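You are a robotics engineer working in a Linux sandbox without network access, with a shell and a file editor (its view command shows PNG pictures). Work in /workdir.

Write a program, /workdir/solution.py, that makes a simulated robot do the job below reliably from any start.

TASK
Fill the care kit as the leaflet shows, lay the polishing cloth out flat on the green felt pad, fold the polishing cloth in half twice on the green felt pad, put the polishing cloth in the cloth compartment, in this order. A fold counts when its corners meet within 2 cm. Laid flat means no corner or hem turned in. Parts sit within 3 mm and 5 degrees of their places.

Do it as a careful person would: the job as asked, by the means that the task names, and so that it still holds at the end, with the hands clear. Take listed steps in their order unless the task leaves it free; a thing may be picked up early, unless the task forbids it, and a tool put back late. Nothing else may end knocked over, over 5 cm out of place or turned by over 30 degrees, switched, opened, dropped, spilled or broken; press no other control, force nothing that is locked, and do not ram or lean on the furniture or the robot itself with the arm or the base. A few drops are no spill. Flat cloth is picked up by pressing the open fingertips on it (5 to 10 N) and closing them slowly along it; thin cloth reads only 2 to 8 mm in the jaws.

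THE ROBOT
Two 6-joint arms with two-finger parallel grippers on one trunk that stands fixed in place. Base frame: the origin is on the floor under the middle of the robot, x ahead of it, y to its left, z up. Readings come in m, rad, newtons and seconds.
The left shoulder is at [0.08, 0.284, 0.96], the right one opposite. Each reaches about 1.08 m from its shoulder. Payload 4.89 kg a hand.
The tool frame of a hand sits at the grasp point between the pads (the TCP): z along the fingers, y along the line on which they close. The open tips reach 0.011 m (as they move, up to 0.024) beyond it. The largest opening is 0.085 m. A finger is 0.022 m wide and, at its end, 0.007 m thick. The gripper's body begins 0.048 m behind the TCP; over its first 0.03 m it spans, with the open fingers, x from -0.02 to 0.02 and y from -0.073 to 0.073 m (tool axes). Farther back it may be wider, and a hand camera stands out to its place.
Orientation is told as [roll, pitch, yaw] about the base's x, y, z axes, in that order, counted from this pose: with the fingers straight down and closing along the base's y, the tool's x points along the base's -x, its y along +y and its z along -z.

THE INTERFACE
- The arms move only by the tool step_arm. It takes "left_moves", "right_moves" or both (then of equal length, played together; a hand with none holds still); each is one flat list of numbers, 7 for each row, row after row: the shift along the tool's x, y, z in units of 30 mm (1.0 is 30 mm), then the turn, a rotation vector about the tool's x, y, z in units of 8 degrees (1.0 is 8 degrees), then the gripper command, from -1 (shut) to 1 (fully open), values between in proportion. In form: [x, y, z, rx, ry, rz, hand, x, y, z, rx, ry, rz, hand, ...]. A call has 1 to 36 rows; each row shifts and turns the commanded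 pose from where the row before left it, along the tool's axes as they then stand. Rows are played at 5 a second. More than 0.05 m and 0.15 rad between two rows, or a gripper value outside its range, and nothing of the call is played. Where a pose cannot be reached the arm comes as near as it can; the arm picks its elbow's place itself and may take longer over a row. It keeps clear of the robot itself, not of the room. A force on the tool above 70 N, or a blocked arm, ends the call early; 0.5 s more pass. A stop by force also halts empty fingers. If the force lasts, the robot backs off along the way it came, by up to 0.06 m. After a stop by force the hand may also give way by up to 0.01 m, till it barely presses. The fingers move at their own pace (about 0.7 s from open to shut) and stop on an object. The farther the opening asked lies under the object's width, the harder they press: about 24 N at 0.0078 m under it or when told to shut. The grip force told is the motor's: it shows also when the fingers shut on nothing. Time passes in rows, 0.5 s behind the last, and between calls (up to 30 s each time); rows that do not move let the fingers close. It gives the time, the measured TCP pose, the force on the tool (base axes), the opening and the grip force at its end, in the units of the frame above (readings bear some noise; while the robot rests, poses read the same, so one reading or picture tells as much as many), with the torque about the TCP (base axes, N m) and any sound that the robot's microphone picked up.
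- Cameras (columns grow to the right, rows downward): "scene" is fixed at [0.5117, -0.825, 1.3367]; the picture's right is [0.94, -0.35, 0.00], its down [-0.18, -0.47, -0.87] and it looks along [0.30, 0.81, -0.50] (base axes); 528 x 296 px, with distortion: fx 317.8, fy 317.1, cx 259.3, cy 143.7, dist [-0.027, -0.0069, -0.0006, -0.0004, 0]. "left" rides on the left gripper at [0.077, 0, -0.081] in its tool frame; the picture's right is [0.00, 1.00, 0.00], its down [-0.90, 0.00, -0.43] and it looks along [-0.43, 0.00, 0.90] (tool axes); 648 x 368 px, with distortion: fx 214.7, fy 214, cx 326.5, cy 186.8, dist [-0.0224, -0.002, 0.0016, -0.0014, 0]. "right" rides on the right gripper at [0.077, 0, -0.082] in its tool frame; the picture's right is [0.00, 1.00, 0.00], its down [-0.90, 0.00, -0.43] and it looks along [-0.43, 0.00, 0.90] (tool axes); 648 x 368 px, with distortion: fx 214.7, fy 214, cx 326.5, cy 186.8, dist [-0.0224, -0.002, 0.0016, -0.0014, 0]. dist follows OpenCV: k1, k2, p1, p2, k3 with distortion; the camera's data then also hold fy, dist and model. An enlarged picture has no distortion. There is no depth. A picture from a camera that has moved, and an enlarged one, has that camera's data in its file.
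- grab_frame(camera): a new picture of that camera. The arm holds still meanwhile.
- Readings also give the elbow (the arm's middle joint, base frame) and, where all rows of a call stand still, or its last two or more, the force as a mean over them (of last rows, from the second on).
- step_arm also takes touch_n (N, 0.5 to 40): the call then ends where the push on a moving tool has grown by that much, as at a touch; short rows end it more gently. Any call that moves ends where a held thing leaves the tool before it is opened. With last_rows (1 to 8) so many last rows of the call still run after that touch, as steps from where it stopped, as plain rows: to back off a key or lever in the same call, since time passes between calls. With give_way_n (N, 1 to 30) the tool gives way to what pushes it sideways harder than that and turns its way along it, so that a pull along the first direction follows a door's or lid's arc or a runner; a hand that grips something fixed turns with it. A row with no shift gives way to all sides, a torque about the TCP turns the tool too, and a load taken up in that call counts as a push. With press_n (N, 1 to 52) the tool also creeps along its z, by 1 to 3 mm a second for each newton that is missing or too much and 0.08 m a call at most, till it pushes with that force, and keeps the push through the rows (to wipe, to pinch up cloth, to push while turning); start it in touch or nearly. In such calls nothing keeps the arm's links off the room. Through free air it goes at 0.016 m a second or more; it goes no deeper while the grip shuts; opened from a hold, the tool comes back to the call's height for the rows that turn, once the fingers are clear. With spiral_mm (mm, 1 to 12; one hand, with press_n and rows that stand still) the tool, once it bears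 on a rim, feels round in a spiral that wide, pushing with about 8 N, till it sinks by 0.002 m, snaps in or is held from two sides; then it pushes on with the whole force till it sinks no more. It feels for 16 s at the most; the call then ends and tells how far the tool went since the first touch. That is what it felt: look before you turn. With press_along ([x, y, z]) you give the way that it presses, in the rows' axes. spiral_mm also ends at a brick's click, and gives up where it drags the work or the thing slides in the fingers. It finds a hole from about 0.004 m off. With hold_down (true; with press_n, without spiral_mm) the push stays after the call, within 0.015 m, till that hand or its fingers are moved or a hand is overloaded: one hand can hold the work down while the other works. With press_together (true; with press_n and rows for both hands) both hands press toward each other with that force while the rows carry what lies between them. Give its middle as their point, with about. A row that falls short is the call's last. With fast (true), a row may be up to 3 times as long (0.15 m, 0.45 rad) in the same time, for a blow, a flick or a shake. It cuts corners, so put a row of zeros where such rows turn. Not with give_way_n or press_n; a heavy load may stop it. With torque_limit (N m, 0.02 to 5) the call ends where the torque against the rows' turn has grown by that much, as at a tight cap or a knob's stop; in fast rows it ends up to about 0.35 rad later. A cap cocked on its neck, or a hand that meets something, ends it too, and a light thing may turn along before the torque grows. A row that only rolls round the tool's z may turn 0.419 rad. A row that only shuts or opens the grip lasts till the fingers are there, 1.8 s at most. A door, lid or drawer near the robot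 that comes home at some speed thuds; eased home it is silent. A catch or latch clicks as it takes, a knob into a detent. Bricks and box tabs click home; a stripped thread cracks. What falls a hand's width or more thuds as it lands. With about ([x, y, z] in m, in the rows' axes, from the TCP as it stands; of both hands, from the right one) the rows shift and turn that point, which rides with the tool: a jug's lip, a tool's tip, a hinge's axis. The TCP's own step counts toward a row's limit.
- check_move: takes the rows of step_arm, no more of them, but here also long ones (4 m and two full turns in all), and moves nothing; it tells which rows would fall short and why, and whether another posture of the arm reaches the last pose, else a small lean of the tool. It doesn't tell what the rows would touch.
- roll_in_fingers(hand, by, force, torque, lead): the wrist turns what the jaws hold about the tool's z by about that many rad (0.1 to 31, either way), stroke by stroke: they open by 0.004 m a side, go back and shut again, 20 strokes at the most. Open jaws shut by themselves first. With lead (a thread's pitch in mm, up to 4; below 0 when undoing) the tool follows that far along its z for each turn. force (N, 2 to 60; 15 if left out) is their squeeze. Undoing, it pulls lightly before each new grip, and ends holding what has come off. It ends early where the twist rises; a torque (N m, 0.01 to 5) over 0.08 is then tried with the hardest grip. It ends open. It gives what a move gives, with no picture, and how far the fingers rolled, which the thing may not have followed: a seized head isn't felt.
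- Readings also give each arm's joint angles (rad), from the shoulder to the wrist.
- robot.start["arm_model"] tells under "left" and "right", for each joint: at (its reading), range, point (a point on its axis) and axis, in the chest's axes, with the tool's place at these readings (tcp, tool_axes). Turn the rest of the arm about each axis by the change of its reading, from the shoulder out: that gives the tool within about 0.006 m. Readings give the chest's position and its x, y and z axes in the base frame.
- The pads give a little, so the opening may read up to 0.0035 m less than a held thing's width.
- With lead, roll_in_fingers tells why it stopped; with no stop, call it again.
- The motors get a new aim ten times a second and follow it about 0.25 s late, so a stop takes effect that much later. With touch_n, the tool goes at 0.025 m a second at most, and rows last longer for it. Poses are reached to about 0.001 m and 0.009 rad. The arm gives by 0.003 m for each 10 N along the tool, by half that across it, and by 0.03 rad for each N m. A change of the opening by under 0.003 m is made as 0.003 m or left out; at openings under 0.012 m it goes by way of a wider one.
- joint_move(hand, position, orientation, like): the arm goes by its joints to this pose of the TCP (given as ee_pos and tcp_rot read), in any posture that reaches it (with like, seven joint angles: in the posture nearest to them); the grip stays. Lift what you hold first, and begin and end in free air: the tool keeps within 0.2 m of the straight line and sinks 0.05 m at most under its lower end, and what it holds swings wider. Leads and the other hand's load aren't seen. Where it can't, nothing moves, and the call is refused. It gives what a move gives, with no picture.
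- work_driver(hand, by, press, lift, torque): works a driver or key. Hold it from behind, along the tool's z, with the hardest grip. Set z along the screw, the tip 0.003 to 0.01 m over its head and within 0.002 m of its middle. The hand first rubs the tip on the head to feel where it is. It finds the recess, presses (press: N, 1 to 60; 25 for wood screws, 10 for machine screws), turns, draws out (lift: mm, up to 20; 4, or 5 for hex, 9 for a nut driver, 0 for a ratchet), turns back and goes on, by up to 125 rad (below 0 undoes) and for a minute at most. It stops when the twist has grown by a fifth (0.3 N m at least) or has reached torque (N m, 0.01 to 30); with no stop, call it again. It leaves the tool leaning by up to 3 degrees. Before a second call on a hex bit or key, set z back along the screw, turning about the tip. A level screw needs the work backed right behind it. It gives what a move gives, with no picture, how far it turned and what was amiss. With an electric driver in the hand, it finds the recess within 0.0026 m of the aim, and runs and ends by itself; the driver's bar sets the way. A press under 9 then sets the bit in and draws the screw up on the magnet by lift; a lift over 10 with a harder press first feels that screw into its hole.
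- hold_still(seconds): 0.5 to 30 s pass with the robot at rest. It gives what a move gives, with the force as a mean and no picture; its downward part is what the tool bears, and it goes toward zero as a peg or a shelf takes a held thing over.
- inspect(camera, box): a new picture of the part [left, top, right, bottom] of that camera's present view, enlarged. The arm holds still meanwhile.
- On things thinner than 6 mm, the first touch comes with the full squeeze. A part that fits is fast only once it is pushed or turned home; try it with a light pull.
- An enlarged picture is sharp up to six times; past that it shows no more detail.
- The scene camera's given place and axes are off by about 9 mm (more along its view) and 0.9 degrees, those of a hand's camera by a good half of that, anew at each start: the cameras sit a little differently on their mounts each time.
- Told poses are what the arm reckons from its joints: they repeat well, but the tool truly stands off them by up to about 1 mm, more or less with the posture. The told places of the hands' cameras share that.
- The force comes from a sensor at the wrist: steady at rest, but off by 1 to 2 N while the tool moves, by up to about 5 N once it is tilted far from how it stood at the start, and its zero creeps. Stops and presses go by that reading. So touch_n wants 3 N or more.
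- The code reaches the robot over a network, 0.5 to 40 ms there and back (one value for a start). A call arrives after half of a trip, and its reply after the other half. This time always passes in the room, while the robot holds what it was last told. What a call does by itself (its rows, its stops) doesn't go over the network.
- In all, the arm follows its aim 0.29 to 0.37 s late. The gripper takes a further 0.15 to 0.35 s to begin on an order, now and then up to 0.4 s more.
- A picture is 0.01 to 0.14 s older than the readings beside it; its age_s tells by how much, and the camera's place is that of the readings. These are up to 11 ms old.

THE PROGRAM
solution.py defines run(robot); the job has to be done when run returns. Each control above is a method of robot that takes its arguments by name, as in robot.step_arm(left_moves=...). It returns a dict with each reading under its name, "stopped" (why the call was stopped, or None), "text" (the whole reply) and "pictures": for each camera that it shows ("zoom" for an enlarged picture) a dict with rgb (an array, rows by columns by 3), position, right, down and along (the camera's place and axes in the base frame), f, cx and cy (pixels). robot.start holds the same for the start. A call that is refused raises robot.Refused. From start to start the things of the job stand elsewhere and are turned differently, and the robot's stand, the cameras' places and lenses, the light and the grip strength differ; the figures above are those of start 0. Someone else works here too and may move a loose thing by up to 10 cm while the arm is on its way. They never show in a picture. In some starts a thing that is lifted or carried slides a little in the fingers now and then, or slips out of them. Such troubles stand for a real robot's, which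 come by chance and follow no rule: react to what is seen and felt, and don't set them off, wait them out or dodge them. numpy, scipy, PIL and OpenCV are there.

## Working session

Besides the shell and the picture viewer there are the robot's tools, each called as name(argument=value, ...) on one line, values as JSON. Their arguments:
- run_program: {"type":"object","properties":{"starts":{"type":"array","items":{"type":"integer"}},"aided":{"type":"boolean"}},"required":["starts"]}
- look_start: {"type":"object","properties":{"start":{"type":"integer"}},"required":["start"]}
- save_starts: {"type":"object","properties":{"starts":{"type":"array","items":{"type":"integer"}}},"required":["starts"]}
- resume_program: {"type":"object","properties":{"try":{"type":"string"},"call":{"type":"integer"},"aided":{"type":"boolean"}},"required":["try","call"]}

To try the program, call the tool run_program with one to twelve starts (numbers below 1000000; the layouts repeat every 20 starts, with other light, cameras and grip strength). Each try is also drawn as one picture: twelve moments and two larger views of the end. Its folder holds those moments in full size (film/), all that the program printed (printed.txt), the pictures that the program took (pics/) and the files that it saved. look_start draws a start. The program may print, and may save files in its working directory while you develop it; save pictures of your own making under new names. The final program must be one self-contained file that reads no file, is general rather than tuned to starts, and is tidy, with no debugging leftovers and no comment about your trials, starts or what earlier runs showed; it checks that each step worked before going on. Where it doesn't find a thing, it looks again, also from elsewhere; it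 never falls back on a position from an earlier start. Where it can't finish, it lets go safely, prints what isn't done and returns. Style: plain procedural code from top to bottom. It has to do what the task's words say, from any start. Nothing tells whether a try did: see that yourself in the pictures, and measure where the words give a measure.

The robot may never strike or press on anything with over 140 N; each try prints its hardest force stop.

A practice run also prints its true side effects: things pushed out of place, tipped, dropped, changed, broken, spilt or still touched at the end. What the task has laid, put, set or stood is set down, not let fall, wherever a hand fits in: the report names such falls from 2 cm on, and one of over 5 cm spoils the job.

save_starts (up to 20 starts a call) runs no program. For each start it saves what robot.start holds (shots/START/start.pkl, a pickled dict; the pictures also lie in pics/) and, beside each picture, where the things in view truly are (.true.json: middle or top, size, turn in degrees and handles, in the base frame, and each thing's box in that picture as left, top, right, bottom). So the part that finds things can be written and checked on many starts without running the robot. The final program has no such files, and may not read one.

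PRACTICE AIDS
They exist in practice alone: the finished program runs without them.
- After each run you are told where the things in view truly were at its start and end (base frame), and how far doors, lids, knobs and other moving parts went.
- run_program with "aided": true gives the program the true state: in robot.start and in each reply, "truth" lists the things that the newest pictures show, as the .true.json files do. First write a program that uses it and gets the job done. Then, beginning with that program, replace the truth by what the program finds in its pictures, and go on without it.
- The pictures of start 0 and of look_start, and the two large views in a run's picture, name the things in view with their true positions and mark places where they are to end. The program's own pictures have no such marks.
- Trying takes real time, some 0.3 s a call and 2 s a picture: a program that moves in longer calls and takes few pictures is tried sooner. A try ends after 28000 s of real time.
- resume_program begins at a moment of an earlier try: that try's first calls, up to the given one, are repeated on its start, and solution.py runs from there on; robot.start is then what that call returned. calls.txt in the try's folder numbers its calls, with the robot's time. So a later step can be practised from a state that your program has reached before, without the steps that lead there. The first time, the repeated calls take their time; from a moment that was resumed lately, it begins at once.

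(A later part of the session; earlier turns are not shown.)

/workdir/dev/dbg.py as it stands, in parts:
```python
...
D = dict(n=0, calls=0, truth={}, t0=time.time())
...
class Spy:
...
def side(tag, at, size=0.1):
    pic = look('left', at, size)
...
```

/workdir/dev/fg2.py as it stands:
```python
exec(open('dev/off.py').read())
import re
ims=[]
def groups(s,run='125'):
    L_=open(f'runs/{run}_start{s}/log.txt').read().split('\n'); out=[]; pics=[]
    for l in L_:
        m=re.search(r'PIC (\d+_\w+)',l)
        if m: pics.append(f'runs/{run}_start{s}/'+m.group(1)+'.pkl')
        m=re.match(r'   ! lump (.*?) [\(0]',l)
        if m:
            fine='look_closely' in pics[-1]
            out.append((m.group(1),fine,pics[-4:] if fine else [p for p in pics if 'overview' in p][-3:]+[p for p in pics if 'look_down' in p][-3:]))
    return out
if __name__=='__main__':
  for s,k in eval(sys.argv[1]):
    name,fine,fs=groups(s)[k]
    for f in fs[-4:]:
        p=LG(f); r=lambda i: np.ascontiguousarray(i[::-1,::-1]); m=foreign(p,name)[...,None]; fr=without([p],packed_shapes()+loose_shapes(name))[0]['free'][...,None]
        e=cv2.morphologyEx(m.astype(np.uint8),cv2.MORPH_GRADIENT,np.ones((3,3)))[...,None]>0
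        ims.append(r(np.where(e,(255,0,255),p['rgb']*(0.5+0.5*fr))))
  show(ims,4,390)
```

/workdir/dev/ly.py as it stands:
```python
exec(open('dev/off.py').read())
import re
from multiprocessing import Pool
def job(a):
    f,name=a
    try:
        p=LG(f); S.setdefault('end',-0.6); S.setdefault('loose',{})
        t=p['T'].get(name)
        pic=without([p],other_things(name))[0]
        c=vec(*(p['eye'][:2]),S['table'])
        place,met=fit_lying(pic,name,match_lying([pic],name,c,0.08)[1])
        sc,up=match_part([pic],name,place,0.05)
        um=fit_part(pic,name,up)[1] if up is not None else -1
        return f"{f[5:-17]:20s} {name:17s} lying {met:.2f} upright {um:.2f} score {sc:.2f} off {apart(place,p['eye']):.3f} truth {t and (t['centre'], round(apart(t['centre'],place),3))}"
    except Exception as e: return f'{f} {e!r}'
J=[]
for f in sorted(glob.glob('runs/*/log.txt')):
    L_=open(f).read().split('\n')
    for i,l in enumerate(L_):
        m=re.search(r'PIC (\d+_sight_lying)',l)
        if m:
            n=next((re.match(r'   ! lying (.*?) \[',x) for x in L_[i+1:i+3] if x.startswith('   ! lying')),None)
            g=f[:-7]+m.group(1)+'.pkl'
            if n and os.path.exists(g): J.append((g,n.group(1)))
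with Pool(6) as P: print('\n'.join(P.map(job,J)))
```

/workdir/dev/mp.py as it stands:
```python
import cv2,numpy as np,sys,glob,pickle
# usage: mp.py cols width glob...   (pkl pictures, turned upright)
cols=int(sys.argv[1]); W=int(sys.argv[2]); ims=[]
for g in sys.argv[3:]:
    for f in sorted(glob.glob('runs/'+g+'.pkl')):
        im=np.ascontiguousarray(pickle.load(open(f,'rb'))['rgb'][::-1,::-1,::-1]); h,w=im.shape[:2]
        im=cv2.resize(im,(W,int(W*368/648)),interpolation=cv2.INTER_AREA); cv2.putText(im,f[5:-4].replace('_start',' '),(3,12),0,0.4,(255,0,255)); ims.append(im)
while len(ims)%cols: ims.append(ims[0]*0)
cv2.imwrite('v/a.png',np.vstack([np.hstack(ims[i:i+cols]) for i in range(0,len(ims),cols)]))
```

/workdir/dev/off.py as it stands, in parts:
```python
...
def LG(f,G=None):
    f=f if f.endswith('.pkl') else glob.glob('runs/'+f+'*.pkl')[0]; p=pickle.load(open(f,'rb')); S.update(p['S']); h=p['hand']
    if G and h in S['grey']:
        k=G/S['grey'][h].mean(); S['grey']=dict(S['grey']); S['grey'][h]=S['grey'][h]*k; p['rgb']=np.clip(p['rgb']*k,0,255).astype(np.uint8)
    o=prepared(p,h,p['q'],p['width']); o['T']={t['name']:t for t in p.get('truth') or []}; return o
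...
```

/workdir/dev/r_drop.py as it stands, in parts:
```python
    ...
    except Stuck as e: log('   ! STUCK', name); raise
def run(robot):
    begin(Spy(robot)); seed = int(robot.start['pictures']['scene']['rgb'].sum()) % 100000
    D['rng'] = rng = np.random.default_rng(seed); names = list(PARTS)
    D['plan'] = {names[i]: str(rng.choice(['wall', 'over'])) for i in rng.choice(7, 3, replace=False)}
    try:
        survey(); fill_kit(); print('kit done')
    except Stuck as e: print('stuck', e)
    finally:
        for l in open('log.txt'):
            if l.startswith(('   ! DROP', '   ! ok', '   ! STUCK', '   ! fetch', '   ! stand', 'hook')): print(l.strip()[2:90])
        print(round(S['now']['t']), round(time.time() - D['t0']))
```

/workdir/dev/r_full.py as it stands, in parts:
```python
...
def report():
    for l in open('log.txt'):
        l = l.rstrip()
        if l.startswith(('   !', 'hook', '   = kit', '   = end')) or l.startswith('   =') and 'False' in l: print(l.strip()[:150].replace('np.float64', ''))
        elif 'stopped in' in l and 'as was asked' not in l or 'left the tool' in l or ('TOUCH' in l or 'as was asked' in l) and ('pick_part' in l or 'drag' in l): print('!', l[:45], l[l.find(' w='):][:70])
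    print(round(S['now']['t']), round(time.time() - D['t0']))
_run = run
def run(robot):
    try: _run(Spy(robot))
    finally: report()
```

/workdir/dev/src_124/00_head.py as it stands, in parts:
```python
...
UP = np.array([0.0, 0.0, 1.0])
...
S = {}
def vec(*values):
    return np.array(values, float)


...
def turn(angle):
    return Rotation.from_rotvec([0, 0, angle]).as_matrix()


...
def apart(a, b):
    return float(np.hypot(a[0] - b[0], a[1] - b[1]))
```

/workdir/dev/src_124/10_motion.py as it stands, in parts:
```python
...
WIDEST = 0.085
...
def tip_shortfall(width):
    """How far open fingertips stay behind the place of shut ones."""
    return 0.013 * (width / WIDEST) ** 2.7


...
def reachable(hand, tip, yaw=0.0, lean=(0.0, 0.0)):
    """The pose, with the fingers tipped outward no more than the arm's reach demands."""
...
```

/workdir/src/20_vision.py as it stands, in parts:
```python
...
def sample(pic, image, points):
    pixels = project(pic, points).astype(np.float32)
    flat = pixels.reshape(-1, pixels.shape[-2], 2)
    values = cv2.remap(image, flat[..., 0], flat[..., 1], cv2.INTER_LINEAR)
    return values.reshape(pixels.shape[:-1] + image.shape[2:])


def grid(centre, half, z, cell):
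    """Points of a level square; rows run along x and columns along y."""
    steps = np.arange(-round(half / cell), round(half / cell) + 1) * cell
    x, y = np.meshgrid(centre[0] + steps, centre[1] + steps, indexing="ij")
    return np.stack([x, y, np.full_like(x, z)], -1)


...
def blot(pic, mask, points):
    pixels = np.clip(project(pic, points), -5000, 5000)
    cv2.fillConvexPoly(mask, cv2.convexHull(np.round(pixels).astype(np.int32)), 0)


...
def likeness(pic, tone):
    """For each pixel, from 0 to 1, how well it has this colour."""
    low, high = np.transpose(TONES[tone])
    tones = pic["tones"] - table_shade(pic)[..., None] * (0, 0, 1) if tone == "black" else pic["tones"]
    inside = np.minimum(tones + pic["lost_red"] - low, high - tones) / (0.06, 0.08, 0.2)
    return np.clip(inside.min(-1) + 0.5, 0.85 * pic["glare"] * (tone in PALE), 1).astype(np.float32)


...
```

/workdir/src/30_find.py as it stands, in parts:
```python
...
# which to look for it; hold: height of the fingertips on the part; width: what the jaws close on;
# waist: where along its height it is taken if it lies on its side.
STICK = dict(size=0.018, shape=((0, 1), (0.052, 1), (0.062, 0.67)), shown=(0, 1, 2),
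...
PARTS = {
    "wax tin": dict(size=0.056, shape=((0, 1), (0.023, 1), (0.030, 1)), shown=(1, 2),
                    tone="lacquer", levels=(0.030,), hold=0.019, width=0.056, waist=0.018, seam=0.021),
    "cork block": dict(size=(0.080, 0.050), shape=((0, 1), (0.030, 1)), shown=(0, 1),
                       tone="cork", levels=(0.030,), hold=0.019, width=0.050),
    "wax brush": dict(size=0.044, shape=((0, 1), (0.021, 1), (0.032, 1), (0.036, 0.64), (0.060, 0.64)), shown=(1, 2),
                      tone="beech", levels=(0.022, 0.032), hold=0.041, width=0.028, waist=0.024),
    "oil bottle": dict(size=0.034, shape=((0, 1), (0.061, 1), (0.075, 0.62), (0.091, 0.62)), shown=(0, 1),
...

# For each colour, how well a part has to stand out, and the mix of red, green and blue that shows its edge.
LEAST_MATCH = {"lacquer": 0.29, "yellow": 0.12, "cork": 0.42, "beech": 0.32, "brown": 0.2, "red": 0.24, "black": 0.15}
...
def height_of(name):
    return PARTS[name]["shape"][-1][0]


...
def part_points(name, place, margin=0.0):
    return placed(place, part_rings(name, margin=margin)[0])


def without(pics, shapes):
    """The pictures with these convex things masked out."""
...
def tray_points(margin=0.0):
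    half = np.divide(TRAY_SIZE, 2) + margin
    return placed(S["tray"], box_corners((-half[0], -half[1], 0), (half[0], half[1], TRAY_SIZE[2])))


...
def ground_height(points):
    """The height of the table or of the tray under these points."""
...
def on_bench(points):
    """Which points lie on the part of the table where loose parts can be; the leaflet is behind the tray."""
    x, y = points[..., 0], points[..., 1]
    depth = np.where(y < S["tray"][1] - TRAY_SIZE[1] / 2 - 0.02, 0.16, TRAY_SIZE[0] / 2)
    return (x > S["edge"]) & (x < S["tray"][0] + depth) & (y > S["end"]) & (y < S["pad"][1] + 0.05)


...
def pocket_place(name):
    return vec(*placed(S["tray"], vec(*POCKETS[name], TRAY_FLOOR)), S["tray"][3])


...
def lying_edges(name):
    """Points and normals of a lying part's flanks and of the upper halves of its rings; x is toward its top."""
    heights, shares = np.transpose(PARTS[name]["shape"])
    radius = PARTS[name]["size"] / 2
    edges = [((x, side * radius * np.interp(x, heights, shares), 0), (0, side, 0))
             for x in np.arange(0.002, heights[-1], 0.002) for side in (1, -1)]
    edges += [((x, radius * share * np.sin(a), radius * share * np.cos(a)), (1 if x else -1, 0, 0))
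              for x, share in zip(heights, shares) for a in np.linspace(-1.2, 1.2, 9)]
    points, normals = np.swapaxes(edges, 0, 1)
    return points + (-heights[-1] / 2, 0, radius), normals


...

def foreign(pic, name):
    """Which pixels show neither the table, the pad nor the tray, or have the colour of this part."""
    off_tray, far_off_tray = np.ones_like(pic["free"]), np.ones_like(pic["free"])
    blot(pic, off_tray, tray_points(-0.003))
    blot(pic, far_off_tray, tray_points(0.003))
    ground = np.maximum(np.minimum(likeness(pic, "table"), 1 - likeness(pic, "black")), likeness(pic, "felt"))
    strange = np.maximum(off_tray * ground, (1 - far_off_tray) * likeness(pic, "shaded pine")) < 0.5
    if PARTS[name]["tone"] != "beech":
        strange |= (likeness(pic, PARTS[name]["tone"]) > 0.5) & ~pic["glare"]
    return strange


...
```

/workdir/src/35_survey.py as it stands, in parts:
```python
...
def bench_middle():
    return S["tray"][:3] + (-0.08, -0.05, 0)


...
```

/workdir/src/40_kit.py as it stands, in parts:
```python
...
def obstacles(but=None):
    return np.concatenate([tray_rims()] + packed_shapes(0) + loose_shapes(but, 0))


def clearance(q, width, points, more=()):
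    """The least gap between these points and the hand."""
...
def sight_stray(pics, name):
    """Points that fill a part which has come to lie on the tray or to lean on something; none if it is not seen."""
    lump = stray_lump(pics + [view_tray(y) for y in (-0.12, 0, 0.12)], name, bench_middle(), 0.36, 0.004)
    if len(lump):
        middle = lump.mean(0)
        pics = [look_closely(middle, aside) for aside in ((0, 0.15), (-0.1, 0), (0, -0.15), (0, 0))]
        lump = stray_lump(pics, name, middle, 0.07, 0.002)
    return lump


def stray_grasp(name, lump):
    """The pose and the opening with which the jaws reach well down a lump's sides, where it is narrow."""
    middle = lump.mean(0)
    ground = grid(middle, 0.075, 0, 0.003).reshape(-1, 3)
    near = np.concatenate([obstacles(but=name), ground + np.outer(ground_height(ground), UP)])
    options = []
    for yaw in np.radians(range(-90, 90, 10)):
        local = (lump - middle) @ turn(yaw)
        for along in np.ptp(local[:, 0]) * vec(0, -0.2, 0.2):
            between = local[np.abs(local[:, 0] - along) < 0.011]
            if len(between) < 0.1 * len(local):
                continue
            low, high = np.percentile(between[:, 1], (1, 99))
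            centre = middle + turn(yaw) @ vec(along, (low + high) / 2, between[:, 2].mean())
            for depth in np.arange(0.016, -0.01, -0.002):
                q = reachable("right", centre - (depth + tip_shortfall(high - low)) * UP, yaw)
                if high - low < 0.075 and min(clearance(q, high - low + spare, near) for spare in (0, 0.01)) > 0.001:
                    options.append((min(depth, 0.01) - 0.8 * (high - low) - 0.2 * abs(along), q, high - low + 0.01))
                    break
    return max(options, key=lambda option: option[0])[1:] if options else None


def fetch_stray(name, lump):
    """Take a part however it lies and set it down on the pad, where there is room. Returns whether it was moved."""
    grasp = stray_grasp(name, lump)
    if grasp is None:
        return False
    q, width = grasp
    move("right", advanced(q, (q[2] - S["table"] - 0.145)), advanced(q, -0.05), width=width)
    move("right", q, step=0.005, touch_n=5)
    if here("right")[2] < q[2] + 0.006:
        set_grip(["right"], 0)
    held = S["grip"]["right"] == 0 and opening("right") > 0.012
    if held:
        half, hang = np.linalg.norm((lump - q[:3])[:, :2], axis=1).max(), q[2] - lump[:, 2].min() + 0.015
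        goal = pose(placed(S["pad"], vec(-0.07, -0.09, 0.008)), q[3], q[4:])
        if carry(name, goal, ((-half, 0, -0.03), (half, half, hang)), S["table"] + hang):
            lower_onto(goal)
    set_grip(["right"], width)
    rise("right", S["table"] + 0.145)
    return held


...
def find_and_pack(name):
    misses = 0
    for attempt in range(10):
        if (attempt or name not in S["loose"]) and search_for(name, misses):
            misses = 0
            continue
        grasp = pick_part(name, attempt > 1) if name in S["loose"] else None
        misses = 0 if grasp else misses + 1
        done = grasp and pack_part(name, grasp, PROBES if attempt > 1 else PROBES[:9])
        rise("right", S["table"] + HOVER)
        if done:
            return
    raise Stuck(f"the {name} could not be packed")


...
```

View /workdir/v/a.png

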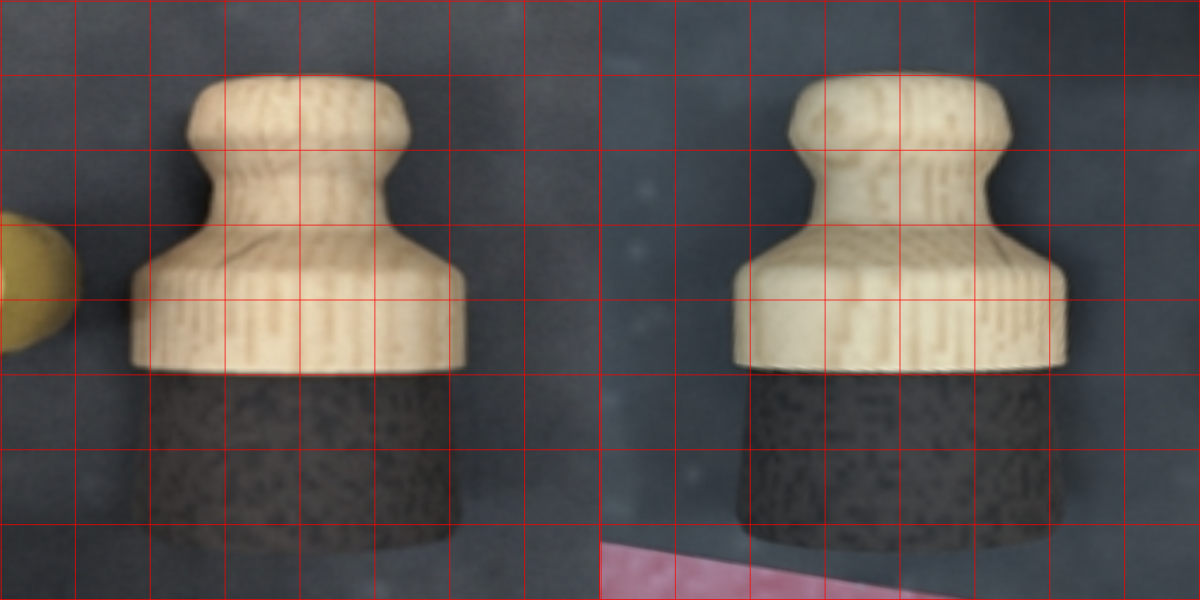

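```bash
cd /workdir; cat > dev/ed.py <<'E'
def sub(f,a,b,n=1):
    s=open(f).read(); assert s.count(a)>=1,(f,a); open(f,'w').write(s.replace(a,b) if n==0 else s.replace(a,b,n))
def cut(f,a,b,new=''):
    s=open(f).read(); i=s.index(a); j=s.index(b,i) if b else len(s); open(f,'w').write(s[:i]+new+s[j:])
M,V,F,SV,K,SP,FO,R=['src/'+n+'.py' for n in '10_motion 20_vision 30_find 35_survey 40_kit 50_spread 60_fold 70_run'.split()]
E
python3 - <<'E'
exec(open('dev/ed.py').read())
sub(F,'''    "wax brush": dict(size=0.044, shape=((0, 1), (0.021, 1), (0.032, 1), (0.036, 0.64), (0.060, 0.64)), shown=(1, 2),
                      tone="beech", levels=(0.022, 0.032), hold=0.041, width=0.028, waist=0.024),''',
'''    "wax brush": dict(size=0.044, shape=((0, 1), (0.021, 1), (0.0325, 1), (0.040, 0.55), (0.046, 0.52), (0.052, 0.66),
                                         (0.060, 0.55)), shown=(1, 2), ends=(1, 6),
                      tone="beech", levels=(0.022, 0.032), hold=0.041, width=0.028, waist=0.024),''')
sub(F,'''# waist: where along its height it is taken if it lies on its side.''','''# for a part on its side, waist: where along its height it is taken; ends: the rings that can be seen then.''')
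cut(F,'''    heights, shares = np.transpose(PARTS[name]["shape"])
    radius = PARTS''','''    points, normals = np.swapaxes''','''    heights, shares = np.transpose(PARTS[name]["shape"])
    radius, ends = PARTS[name]["size"] / 2, PARTS[name].get("ends", range(len(heights)))
    edges = [((x, side * radius * np.interp(x, heights, shares), 0), (0, side, 0))
             for x in np.arange(heights[ends[0]] + 0.002, heights[-1], 0.002) for side in (1, -1)]
    edges += [((heights[k], radius * shares[k] * np.sin(a), radius * shares[k] * np.cos(a)),
               (-1 if k == ends[0] else 1, 0, 0)) for k in ends for a in np.linspace(-1.2, 1.2, 9)]
''')
cut(F,'def foreign(',None,'''def silhouette(pic, points):
    outside = np.ones_like(pic["free"])
    blot(pic, outside, points)
    return outside == 0


def known_places(but):
    places = {name: pocket_place(name) for name in S["packed"]}
    return places | {name: place for name, place in S["loose"].items() if name != but}


def foreign(pic, name):
    """Which pixels have this part's colour, or show neither the table, the pad, the tray nor a flat part's top."""
    def has(tone):
        return likeness(pic, tone) > 0.5

    known = (has("table") & ~has("black") | has("felt")) & ~silhouette(pic, tray_points(-0.003))
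    known |= has("shaded pine") & silhouette(pic, tray_points(0.003))
    if name != "wax brush":
        known &= ~has(PARTS[name]["tone"]) | pic["glare"]
    for other, place in known_places(name).items():
        if other in FLAT_PARTS:
            known |= has(PARTS[other]["tone"]) & silhouette(pic, part_points(other, place, 0.003))
    pixel = (pic["eye"][2] - S["table"]) / pic["f"]
    gap = np.ones((int(0.003 / pixel) + 1,) * 2)
    labels, _ = ndimage.label(ndimage.binary_opening(known, gap))
    return (labels == 0) | (np.bincount(labels.ravel()) * pixel ** 2 < 0.8 * np.min(PARTS[name]["size"]) ** 2)[labels]


def stray_lump(pics, name, centre, half, cell):
    """Points that fill the largest space which no picture shows to be empty and no known part takes up."""
    cells = np.array([grid(centre, half, S["table"] + z, cell) for z in np.arange(0.002, 0.11, cell)])
    solid, views = on_bench(cells) & (cells[..., 2] > ground_height(cells)), 0
    tall = [part_points(other, place, 0.003) for other, place in known_places(name).items() if other not in FLAT_PARTS]
    for pic in without(pics, tall):
        layers = np.dstack([pic["free"], foreign(pic, name), silhouette(pic, tray_points())])
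        free, strange, before_tray = np.moveaxis(sample(pic, layers, cells), -1, 0)
        sight = cells - pic["eye"]
        behind = pic["eye"] + sight * (S["table"] - pic["eye"][2]) / sight[..., 2:]
        seen = (free > 0.99) & (on_bench(behind - (0.01, 0.01, 0)) | (before_tray > 0.5))
        solid &= ~seen | (strange > 0.5)
        views += seen
    labels, _ = ndimage.label(ndimage.binary_opening(solid & (views > 1), np.ones((round(0.008 / cell),) * 3)))
    sizes = np.bincount(labels.ravel())
    sizes[0] = 0
    if sizes.max() * cell ** 3 < 3e-6:
        return np.zeros((0, 3))
    middle = cells[labels == sizes.argmax()].mean(0)
    close = np.linalg.norm(cells - middle, axis=-1) < max(height_of(name), np.max(PARTS[name]["size"]))
    return cells[close & (sizes > 0.15 * sizes.max())[labels]]


''')
sub(F,'''# For each colour, how well''','''FLAT_PARTS = ("wax tin", "cork block")

# For each colour, how well''')
sub(F,'}\n\nFLAT_PARTS','}\nFLAT_PARTS')
cut(K,'def stray_grasp(','def fetch_stray(','''def stray_grasp(name, lump):
    """The pose and the opening with which the jaws reach well down a lump's sides, where it has the part's width."""
    middle, size = lump.mean(0), np.min(PARTS[name]["size"])
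    ground = grid(middle, 0.075, 0, 0.003).reshape(-1, 3)
    near = np.concatenate([obstacles(but=name), ground + np.outer(ground_height(ground), UP)])
    options = []
    for yaw in np.radians(range(-90, 90, 10)):
        local = (lump - middle) @ turn(yaw)
        for along in np.ptp(local[:, 0]) * vec(0, -0.2, 0.2):
            between = local[np.abs(local[:, 0] - along) < 0.011]
            if len(between) < 0.1 * len(local):
                continue
            low, high = np.percentile(between[:, 1], (1, 99))
            centre = middle + turn(yaw) @ vec(along, (low + high) / 2, between[:, 2].mean())
            misfit = abs(high - low - size)
            width = min(size + misfit + 0.01, WIDEST)
            for depth in np.arange(0.022, -0.01, -0.002):
                q = reachable("right", centre - (depth + tip_shortfall(size)) * UP, yaw)
                if min(clearance(q, size, near), clearance(q, width, near)) > 0.001:
                    options.append((0.7 * min(depth, 0.016) - misfit - 0.2 * abs(along), q, width))
                    break
    return max(options, key=lambda option: option[0])[1:] if options else None


''')
sub(K,'((0, 0.15), (-0.1, 0), (0, -0.15), (0, 0))','((0, 0.18), (-0.1, 0), (0, -0.18), (0, 0))')
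E
python3 dev/ly.py 2>&1 | grep "^125.*brush" | cut -c1-150 | awk 'NR%3==1' | head -20
cat > dev/t14.py <<'E'
exec(open('dev/fg2.py').read().split("if __name__")[0])
from multiprocessing import Pool
def job(a):
    s,k,(name,fine,fs)=a
    pics=[LG(f) for f in fs]; T=[p['T'][name] for p in pics if name in p['T']]
    if not T: return ''
    c=vec(*T[-1]['centre'])
    if fine and apart(c,pics[-1]['eye'])>0.05: return ''
    lump=stray_lump(pics,name,c if fine else bench_middle(),0.07 if fine else 0.36,0.002 if fine else 0.004)
    if not len(lump): return f'{s} {k} {name} fine={fine} NONE'
    g=fine and stray_grasp(name,lump)
    return f"{s} {k} {name} {'fine' if fine else 'coarse'} err {np.round((lump.mean(0)-c)*1000)} ptp {np.round(np.ptp(lump,axis=0)*1000)}"+(f" grasp {np.round((g[0][:3]-c)*1000)} yaw {g[0][3]:.2f} w {g[1]:.3f} tilt {T[-1].get('tilt')}" if g else '')
run=sys.argv[1]
J=[(s,k,g) for s in [int(d.split('start')[1]) for d in sorted(glob.glob(f'runs/{run}_start*'))] for k,g in enumerate(groups(s,run)) if k<int(sys.argv[2])]
with Pool(2) as P: print('\n'.join(x for x in P.map(job,J) if x))
E
time python3 dev/t14.py 125 6
```

```text
419 0 wax tin coarse err [ 9.  2. -9.] ptp [48. 76. 92.]
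419 1 wax tin fine err [ 3.  1. -9.] ptp [58. 64. 82.] grasp [  3.  -0. -35.] yaw 0.17 w 0.069 tilt 0
419 2 wax tin coarse err [ 1. -3. -5.] ptp [56. 76. 92.]
419 4 wax tin coarse err [-1. -0. -7.] ptp [60. 68. 92.]
420 0 wax tin coarse err [-1. -0. -4.] ptp [56. 80. 96.]
420 1 wax tin fine err [  1.   1. -10.] ptp [54. 62. 86.] grasp [  2.  -2. -30.] yaw 0.35 w 0.067 tilt 4
420 2 wax brush coarse err [-6. -0.  7.] ptp [48. 40. 80.]
420 3 wax brush fine err [-6. -2.  0.] ptp [38. 46. 56.] grasp [ -7.  -1. -23.] yaw 1.05 w 0.054 tilt 90
420 4 wax brush coarse err [-5. -3.  6.] ptp [40. 44. 84.]
421 0 black wax stick coarse err [-1.  0.  1.] ptp [16. 16. 60.]
421 2 black wax stick coarse err [-0. -1.  7.] ptp [16. 20. 72.]
421 4 black wax stick coarse err [-1. -1. -0.] ptp [16. 20. 60.]
422 0 cork block coarse err [-0.  0. -0.] ptp [88. 52. 84.]
422 1 cork block fine err [ 0.  1. -3.] ptp [90. 58. 78.] grasp [ -0.   0. -28.] yaw -0.17 w 0.062 tilt 0
422 2 wax brush coarse err [5. 1. 5.] ptp [52. 44. 80.]
422 3 wax brush fine err [10.  2.  1.] ptp [40. 42. 50.] grasp [  9.   3. -18.] yaw 0.87 w 0.054 tilt 90
422 4 wax brush coarse err [  3. -13.  -1.] ptp [56. 80. 64.]
422 5 wax brush fine err [11.  2.  3.] ptp [38. 42. 50.] grasp [  9.   3. -21.] yaw 0.87 w 0.057 tilt 90
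423 0 oil bottle coarse err [-1.  1. -4.] ptp [96. 32. 52.]
423 2 oil bottle coarse err [ 4.  1. -7.] ptp [92. 32. 52.]
423 4 oil bottle coarse err [ 4.  0. -5.] ptp [92. 32. 60.]
424 0 wax tin coarse err [111. 145.  26.] ptp [ 44. 108.  80.]
424 2 wax tin coarse err [-0.  2. 14.] ptp [56. 56. 52.]
424 3 wax tin fine err [ 1.  1. 11.] ptp [58. 58. 48.] grasp [  1.   0. -11.] yaw 0.87 w 0.066 tilt 21
424 4 wax tin coarse err [ 0.  1. 12.] ptp [56. 56. 44.]
425 0 cork block coarse err [-4.  0. -1.] ptp [92. 60. 84.]
425 1 cork block fine err [-1.  1. -0.] ptp [86. 60. 80.] grasp [ -1.   1. -10.] yaw 0.00 w 0.068 tilt 29
425 2 wax brush coarse err [-6.  9. 12.] ptp [52. 68. 92.]
425 4 wax brush coarse err [-8.  6.  5.] ptp [40. 60. 72.]
426 0 wax tin coarse err [ 2. -0. 12.] ptp [52. 56. 76.]
426 1 wax tin fine err [ 3. -8. 33.] ptp [42. 48. 60.] grasp [ 7. -1.  5.] yaw -0.52 w 0.071 tilt 0
426 2 wax tin coarse err [ 9.  1. 13.] ptp [36. 52. 72.]
426 4 wax tin coarse err [2. 1. 9.] ptp [52. 52. 64.]
real	0m41.329s
user	1m11.415s
sys	0m4.512s
```

```bash
cd /workdir; sed -i 's/(\\d+_sight_lying)/(\\d+_(?:sight_lying|look_closely))/' dev/ly.py; python3 dev/ly.py 2>&1 | grep "^125.*brush" | cut -c1-150 | awk 'NR%3==1' | head -20; sed -i 's/for f in fs\[-4:\]/for f in fs[-4:] if fine else fs[:1]+fs[-3:]/' dev/fg2.py; python3 dev/fg2.py '[(424,0),(426,1),(426,2)]'
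```

```text
125_start420/054     wax brush         lying 0.80 upright 0.34 score 0.70 off 0.006 truth ([0.703, -0.237, 0.762], 0.0)
125_start420/079     wax brush         lying 0.80 upright 0.34 score 0.70 off 0.005 truth ([0.703, -0.237, 0.762], 0.0)
125_start420/118     wax brush         lying 0.80 upright 0.38 score 0.70 off 0.005 truth ([0.703, -0.236, 0.762], 0.001)
125_start421/028     wax brush         lying 0.45 upright 1.00 score 0.90 off 0.021 truth ([0.698, -0.231, 0.77], 0.008)
125_start422/049     wax brush         lying 0.80 upright 0.34 score 0.70 off 0.002 truth ([0.682, -0.336, 0.762], 0.001)
125_start422/073     wax brush         lying 0.80 upright 0.34 score 0.69 off 0.006 truth ([0.755, 0.071, 0.765], 0.001)
125_start422/097     wax brush         lying 0.80 upright 0.41 score 0.68 off 0.006 truth ([0.756, 0.071, 0.765], 0.001)
125_start425/111     wax brush         lying 0.00 upright 0.00 score 0.00 off 0.071 truth ([0.867, -0.418, 0.784], 0.108)
```

View /workdir/v/a.png

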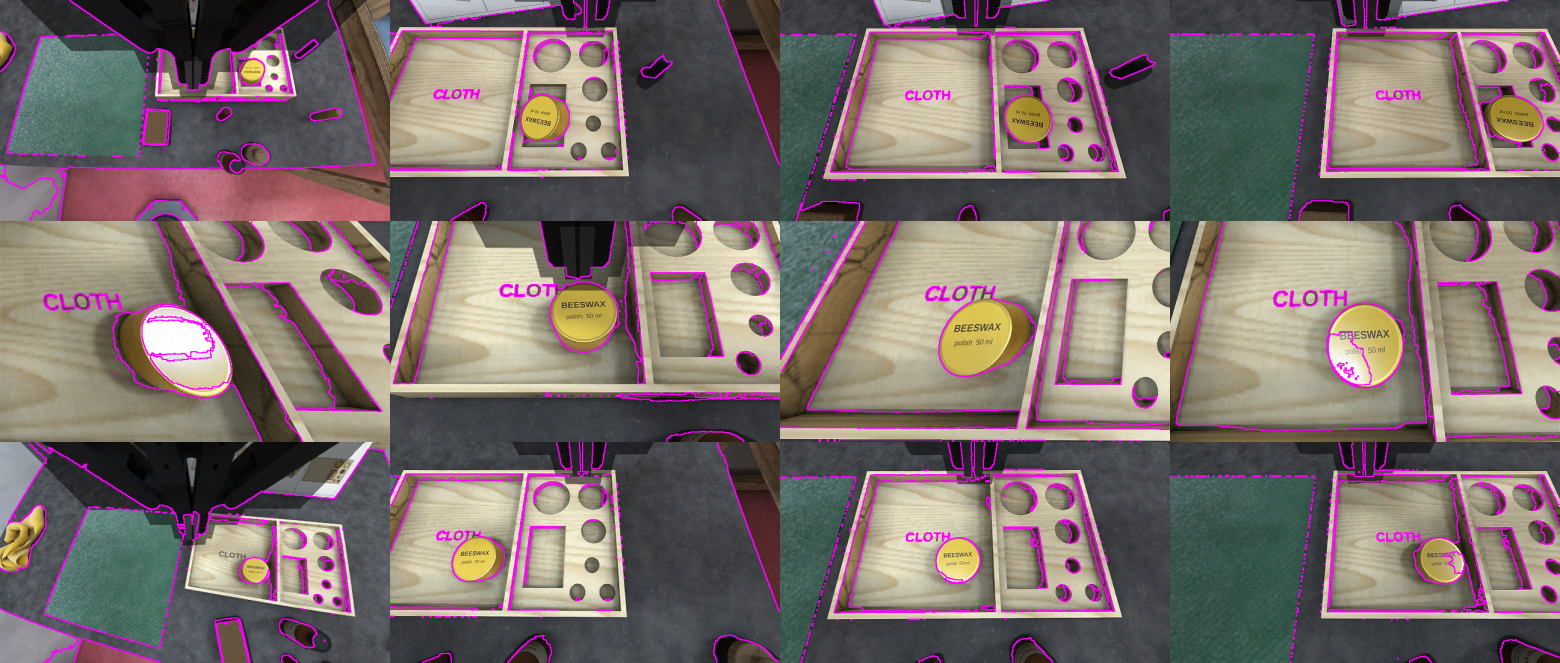

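```bash
cd /workdir; python3 - <<'E'
exec(open('dev/ed.py').read())
sub(F,'np.ones((round(0.008 / cell),) * 3)','np.ones((round(0.008 / cell) + 1,) * 3)')
sub(F,'int(0.003 / pixel) + 1','int(0.006 / pixel) + 1')
sub(K,'''    middle, size = lump.mean(0), np.min(PARTS[name]["size"])''','''    middle, size, deepest = lump.mean(0), np.min(PARTS[name]["size"]), 0.034 if name in FLAT_PARTS else 0.018''')
sub(K,'np.arange(0.022, -0.01, -0.002)','np.arange(deepest, -0.01, -0.002)')
sub(K,'0.7 * min(depth, 0.016) - misfit','0.5 * min(depth, deepest - 0.006) - misfit')
E
python3 dev/t14.py 125 6
```

```text
419 0 wax tin coarse err [ 13.   6. -10.] ptp [40. 68. 88.]
419 1 wax tin fine err [  3.   0. -10.] ptp [58. 62. 80.] grasp [  3.  -1. -47.] yaw 0.17 w 0.070 tilt 0
419 2 wax tin coarse err [ 0. -2. -5.] ptp [56. 60. 88.]
419 4 wax tin coarse err [-1.  0. -7.] ptp [60. 64. 92.]
420 0 wax tin coarse err [-1. -0. -4.] ptp [56. 80. 96.]
420 1 wax tin fine err [  1.   1. -10.] ptp [52. 62. 86.] grasp [  1.   1. -46.] yaw 0.00 w 0.068 tilt 4
420 2 wax brush coarse err [-8. -1.  4.] ptp [44. 32. 64.]
420 3 wax brush fine err [-5. -2. -0.] ptp [38. 42. 54.] grasp [ -4.  -0. -20.] yaw -0.70 w 0.054 tilt 90
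420 4 wax brush coarse err [-5. -3.  5.] ptp [36. 40. 76.]
421 0 black wax stick coarse err [-1.  1. -2.] ptp [ 8. 12. 56.]
421 2 black wax stick coarse err [ 1. -1. 10.] ptp [12. 16. 52.]
421 4 black wax stick coarse err [-0. -0. -4.] ptp [12. 16. 48.]
422 0 cork block coarse err [ 0.  0. -1.] ptp [88. 52. 80.]
422 1 cork block fine err [ 1.  1. -3.] ptp [90. 58. 76.] grasp [  0.  -0. -29.] yaw -0.17 w 0.063 tilt 0
422 2 wax brush coarse err [5. 1. 4.] ptp [52. 40. 72.]
422 3 wax brush fine err [11.  2.  1.] ptp [38. 36. 48.] grasp [ 10.   3. -19.] yaw 0.87 w 0.055 tilt 90
422 4 wax brush coarse err [  3. -10.  -4.] ptp [48. 68. 52.]
422 5 wax brush fine err [11.  1.  4.] ptp [36. 34. 44.] grasp [ 11.   1. -17.] yaw -0.70 w 0.059 tilt 90
423 0 oil bottle coarse err [-1.  1. -5.] ptp [92. 32. 48.]
423 2 oil bottle coarse err [ 4. -0. -8.] ptp [88. 28. 48.]
423 4 oil bottle coarse err [ 4. -0. -6.] ptp [88. 28. 56.]
424 0 wax tin coarse err [-1.  0. 11.] ptp [48. 56. 44.]
424 2 wax tin coarse err [-0.  2. 14.] ptp [48. 52. 52.]
424 3 wax tin fine err [ 1.  1. 11.] ptp [58. 58. 46.] grasp [  0.   1. -10.] yaw -1.05 w 0.066 tilt 21
424 4 wax tin coarse err [ 0.  1. 12.] ptp [48. 56. 44.]
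425 0 cork block coarse err [-2.  0. -0.] ptp [84. 60. 72.]
425 1 cork block fine err [-1.  1. -0.] ptp [84. 60. 80.] grasp [ -1.   1. -10.] yaw 0.00 w 0.068 tilt 29
425 2 wax brush coarse err [-6. 10. 14.] ptp [44. 64. 80.]
425 4 wax brush coarse err [-5. -8. -5.] ptp [28. 56. 44.]
426 0 wax tin coarse err [ 1. -3. 11.] ptp [52. 56. 68.]
426 1 wax tin fine err [ 5. -6. 11.] ptp [52. 56. 62.] grasp [  6.  -5. -19.] yaw -0.87 w 0.070 tilt 0
426 2 wax tin coarse err [9. 4. 8.] ptp [36. 44. 48.]
426 4 wax tin coarse err [2. 2. 7.] ptp [52. 48. 60.]
```

```bash
cd /workdir; cat dev/nose.py; python3 dev/nose.py 122 123 124 | cut -c1-200; grep -n "= packet" -A30 runs/124_start413/log.txt | cut -c1-200 | head -48
```

```text
import sys,glob,re,numpy as np
rows=[]
for g in sys.argv[1:]:
  for d in sorted(glob.glob(f'runs/{g}_start*')):
    try: L=open(d+'/log.txt').read().split('\n')
    except Exception: continue
    kp=[i for i,l in enumerate(L) if l.startswith('   = packet')]; ks=[i for i,l in enumerate(L) if l.startswith('   = strip')]
    if not kp or not ks: continue
    cor=lambda k: np.array(eval(re.search(r'\[\[.*\]\]',[l for l in L[:k] if l.startswith('   corners')][-1]).group(0)))
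    s,p=cor(ks[-1]),cor(kp[0]); al=s[0]+s[3]-s[1]-s[2]; al/=np.linalg.norm(al)
    nose=[round(((p[i]-s[j])@al+0.147)*1000) for i,j in ((1,0),(2,3))]; far=[round((p[i]-s[i])@al*1000) for i in (0,3)]
    v=lambda l:[int(x) for x in re.findall(r'-?\d+',l[l.find('[['):])]
    sl=[l for l in L if l.startswith('   = slid')]; e=[l for l in L if l.startswith('   = end')]; cr=[l for l in L if l.startswith('   = crease')]
    try: P=v(L[kp[0]]); rows.append((sum(nose)/2,d[5:].replace('_start',':'),'nose',nose,'far',far,'top',re.search(r'\((0\.\d+)',L[kp[0]]).group(1),'near,flap',(P[3],P[6]),'slid',sl and (v(sl[0])[3],v(sl[0])[6]),cr and cr[-1].split()[-1],'end',e and v(e[0])[-1]))
    except Exception as x: pass
for r in sorted(rows): print(*r[1:])
122:350 nose [-113, -113] far [-1, -1] top 0.758 near,flap (-1, -290) slid [] [] end []
123:372 nose [1, 2] far [-5, -1] top 0.755 near,flap (0, -2) slid (4, -2) 0.0032 end 11
123:385 nose [3, 2] far [-3, 2] top 0.756 near,flap (1, 1) slid (7, -2) 0.0033 end 11
122:359 nose [3, 3] far [-1, -5] top 0.756 near,flap (0, -2) slid (5, -4) 0.0035 end 14
123:369 nose [3, 3] far [-3, -3] top 0.756 near,flap (1, -2) slid (3, -2) 0.0028 end 11
123:397 nose [2, 5] far [-4, 0] top 0.755 near,flap (0, -2) slid (6, -4) 0.0026 end 15
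122:358 nose [3, 5] far [-3, 0] top 0.756 near,flap (4, 0) slid (6, 0) 0.0029 end 11
123:379 nose [5, 3] far [-1, -2] top 0.755 near,flap (4, -2) slid (5, -2) 0.0041 end 16
123:382 nose [6, 2] far [2, -1] top 0.758 near,flap (2, 2) slid (6, 0) 0.0032 end 13
123:389 nose [2, 6] far [-5, -1] top 0.756 near,flap (2, -2) slid (3, -1) 0.0029 end 16
123:392 nose [4, 4] far [-1, 3] top 0.755 near,flap (3, 1) slid (6, -2) 0.0029 end 14
124:416 nose [3, 5] far [0, 3] top 0.755 near,flap (3, 0) slid (8, -2) 0.0036 end 15
122:351 nose [6, 3] far [2, 1] top 0.755 near,flap (4, -2) slid (6, -3) 0.0032 end 14
123:370 nose [4, 5] far [-2, 0] top 0.756 near,flap (1, -2) slid (4, -3) 0.0027 end 13
123:401 nose [3, 6] far [1, 2] top 0.756 near,flap (3, 2) slid (5, -2) 0.0025 end 14
124:407 nose [9, 0] far [-1, 0] top 0.759 near,flap (7, -3) slid (10, -2) 0.0044 end 15
124:410 nose [4, 5] far [-3, 2] top 0.756 near,flap (0, 0) slid (5, -2) 0.0032 end 14
124:411 nose [5, 4] far [-1, 1] top 0.756 near,flap (-1, -4) slid (2, -4) 0.0031 end 11
124:418 nose [3, 6] far [-2, 6] top 0.755 near,flap (2, 3) slid (7, 0) 0.0033 end 10
122:356 nose [3, 7] far [-9, 3] top 0.761 near,flap (4, 2) slid (11, -4) 0.004 end 24
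122:357 nose [9, 1] far [3, 1] top 0.757 near,flap (8, -3) slid (8, -3) 0.0028 end 14
123:402 nose [6, 4] far [1, -1] top 0.755 near,flap (4, 0) slid (6, 0) 0.0026 end 13
124:404 nose [5, 5] far [-2, 0] top 0.755 near,flap (4, -4) slid (4, -4) 0.0032 end 13
123:365 nose [10, 1] far [0, 1] top 0.758 near,flap (5, -6) slid (5, -3) 0.0032 end 11
124:403 nose [6, 5] far [-3, -2] top 0.756 near,flap (3, -2) slid (4, -1) 0.0044 end 12
124:406 nose [6, 5] far [1, 2] top 0.756 near,flap (4, 0) slid (6, 0) 0.0028 end 15
124:408 nose [6, 5] far [-2, 3] top 0.754 near,flap (3, -2) slid (3, -2) 0.0027 end 13
122:354 nose [6, 6] far [0, 6] top 0.754 near,flap (3, 1) slid (6, -2) 0.0027 end 12
122:360 nose [8, 6] far [2, 9] top 0.761 near,flap (1, 0) slid (5, -2) 0.004 end 11
122:352 nose [3, 13] far [-2, 7] top 0.769 near,flap (13, -8) slid (29, -14) 0.0027 end 49
122:361 nose [10, 15] far [3, 14] top 0.759 near,flap (4, -2) slid (7, -2) 0.0028 end 19
122:362 nose [7, 20] far [0, 17] top 0.762 near,flap (0, 0) slid (8, -4) 0.0032 end 20
124:413 nose [13, 14] far [8, 12] top 0.759 near,flap (1, 8) slid (-2, 18) 0.0058 end 21
288:   = packet True [0.15, 0.152] 0.949 (0.759, [[0, 3, 0], [1, 0, -1], [8, 2, 2], 'max', 10])
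289-#208 t=394.8 stow_cloth/park l q=[0.5924, 0.4753, 0.9883, 0.005, 0.0, -0.005] F=[0.0, 0.6, -0.1] w=0.0  
290-#209 t=397.3 view_tray/look_down r q=[0.8741, -0.1995, 0.929, -0.005, 0.004, -0.003] F=[-0.3, -0.1, 0.0] w=0.0  
291-#210 PIC 043_look_down right
292-   tray True [0.8629, -0.2682, 0.7393, -0.0011] [('care kit tray', [0.862, -0.269, 0.757], -90.0)]
293-#211 t=400.4 slide_to_edge/draw_to_edge r q=[0.7314, 0.109, 0.7708, 0.028, 0.0021, -0.0019] F=[-0.3, -0.1, 0.3] w=0.04  
294-#212 t=403.5 slide_to_edge/draw_to_edge r q=[0.7442, 0.1091, 0.7458, 0.035, -0.0021, 0.0019] F=[0.6, 0.0, 1.4] w=0.04  
295-#213 t=404.6 slide_to_edge/draw_to_edge r q=[0.7444, 0.1092, 0.7449, 0.035, -0.0021, 0.0019] F=[0.4, -0.7, 5.3] w=0.04  
296-#214 PIC 044__ironed right
297-#215 t=410.3 slide_to_edge/draw_to_edge r q=[0.5996, 0.1088, 0.7427, -0.003, 0.0, 0.0] F=[1.2, 0.8, 3.1] w=0.04  
298-#216 t=411.9 slide_to_edge/draw_to_edge r q=[0.5871, 0.1093, 0.7417, 0.003, -0.001, 0.005] F=[1.4, 0.4, 6.8] w=0.04  
299-#217 t=413.2 slide_to_edge/draw_to_edge r q=[0.5865, 0.1087, 0.7784, 0.005, 0.0, -0.002] F=[-0.1, 0.0, 0.1] w=0.04  
300-#218 t=414.3 take_packet/overhang_at r q=[0.6581, 0.1086, 0.8089, -0.004, -0.002, -0.002] F=[0.0, 0.5, -0.4] w=0.04  
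301-#219 PIC 045_overhang_at right
302-   cloth ([[0.709, 0.185, 0.744], [0.71, 0.182, 0.744], [0.728, 0.187, 0.746], [0.726, 0.186, 0.745]], 0.755, 0.26) [2, 3, 17, 17, 19, 19]
303-   = slid 0.015 [[-1, 3, 0], [-2, -1, -1], [18, 3, 2], 'max', 19]
304-#221 t=419.7 take_packet/grasp_crease r q=[0.5954, 0.1091, 0.7399, -1.5717, 1.199, 0.0002] F=[-0.6, 0.8, -1.5] w=0.0479  
305-#222 t=422.7 grasp_crease/work_jaws r q=[0.5865, 0.1093, 0.7419, -1.5697, 1.201, 0.0026] F=[0.9, 1.2, -1.4] w=0.0101  
306-#223 t=424.0 clamped/set_grip r q=[0.5865, 0.1093, 0.7419, -1.5697, 1.201, 0.0026] F=[0.7, 1.2, -1.2] w=0.0158  
307-#224 t=425.7 clamped/set_grip r q=[0.5864, 0.1093, 0.7419, -1.5697, 1.201, 0.0026] F=[0.6, 1.0, -1.3] w=0.0058  
308-   = crease 0.006999999999999999 0.0058
309-#225 t=432.1 stow_cloth/lay_in_compartment r q=[0.6921, -0.1974, 0.9267, -1.574, 0.496, -0.0016] F=[-0.1, 0.8, -1.0] w=0.0061  
310-#226 t=435.0 stow_cloth/lay_in_compartment r q=[0.7832, -0.1984, 0.8657, -1.5724, 0.405, 0.0014] F=[-0.3, 0.6, -1.0] w=0.0061  
311-#227 t=438.3 stow_cloth/lay_in_compartment r q=[0.9211, -0.1987, 0.7632, -1.5735, 0.201, -0.0056] F=[-0.8, 0.2, -0.7] w=0.0061  
312-#228 t=441.2 stow_cloth/lay_in_compartment r q=[0.9293, -0.1988, 0.8628, -1.5735, 0.201, -0.0056] F=[0.6, -0.1, -1.0] w=0.022  
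313-#229 t=444.5 view_tray/look_down r q=[0.8742, -0.1985, 0.9299, 0.003, -0.0, 0.004] F=[0.2, -0.2, 0.0] w=0.0  
314-#230 PIC 046_look_down right
315-   tray True [0.8631, -0.2684, 0.7393, -0.0013] [('care kit tray', [0.862, -0.269, 0.757], -90.0)]
316-   cloth ([[0.807, -0.127, 0.747], [0.809, -0.128, 0.75], [0.803, -0.137, 0.747], [0.789, -0.133, 0.747]], 0.766, 0.28) [4, 11, 11, 15, 19, 21]
317-   = end True [[-2, 1, -3], [-14, 4, 0], [-12, -8, -2], 'max', 21]
318-#231 t=445.8 leave/park l q=[0.594, 0.4751, 0.9892, -0.003, -0.002, -0.004] F=[0.3, 0.8, 1.3] w=0.0  
```

```bash
cd /workdir; ls runs/124_start413 | tail -20; python3 dev/mp.py 3 520 '124_start413/0*look_down' '124_start413/0*draw_to_edge' '124_start413/0*overhang_at'
```

```text
039_far_hem.pkl
040_look_down.pkl
041_far_hem.pkl
042_look_down.pkl
043_look_down.pkl
044__ironed.pkl
045_overhang_at.pkl
046_look_down.pkl
calls.txt
film
film.png
flat.state
kit.state
log.txt
packet.state
pics
printed.txt
solution.py
strip.state
survey.state
```

```bash
cd /workdir; python3 - <<'E'
d=open('dev/r_drop.py').read(); f=open('dev/r_full.py').read()
d=d[:d.index('def run(robot):')]
f=f.replace("if l.startswith(('   !', 'hook',","if l.startswith(('   ! DROP', '   ! ok', '   ! STUCK', '   ! fetch', '   ! stand', '   ! seat', 'hook',")
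f=f[:f.index('_run = run')]
open('dev/r_drop.py','w').write(d+'''_fill = fill_kit
def fill_kit():
    try: _fill()
    except Stuck: pass
'''+f+'''_run = run
def run(robot):
    seed = int(robot.start['pictures']['scene']['rgb'].sum()) % 100000
    D['rng'] = rng = np.random.default_rng(seed); names = list(PARTS)
    D['plan'] = {names[i]: str(rng.choice(['wall', 'over'])) for i in rng.choice(7, 3, replace=False)}
    try: _run(Spy(robot))
    finally: report()
''')
E
sed -i 's/for attempt in range(10)/for attempt in range(8)/' src/40_kit.py; ./mk.sh r_drop
```

```text
(no output)
```

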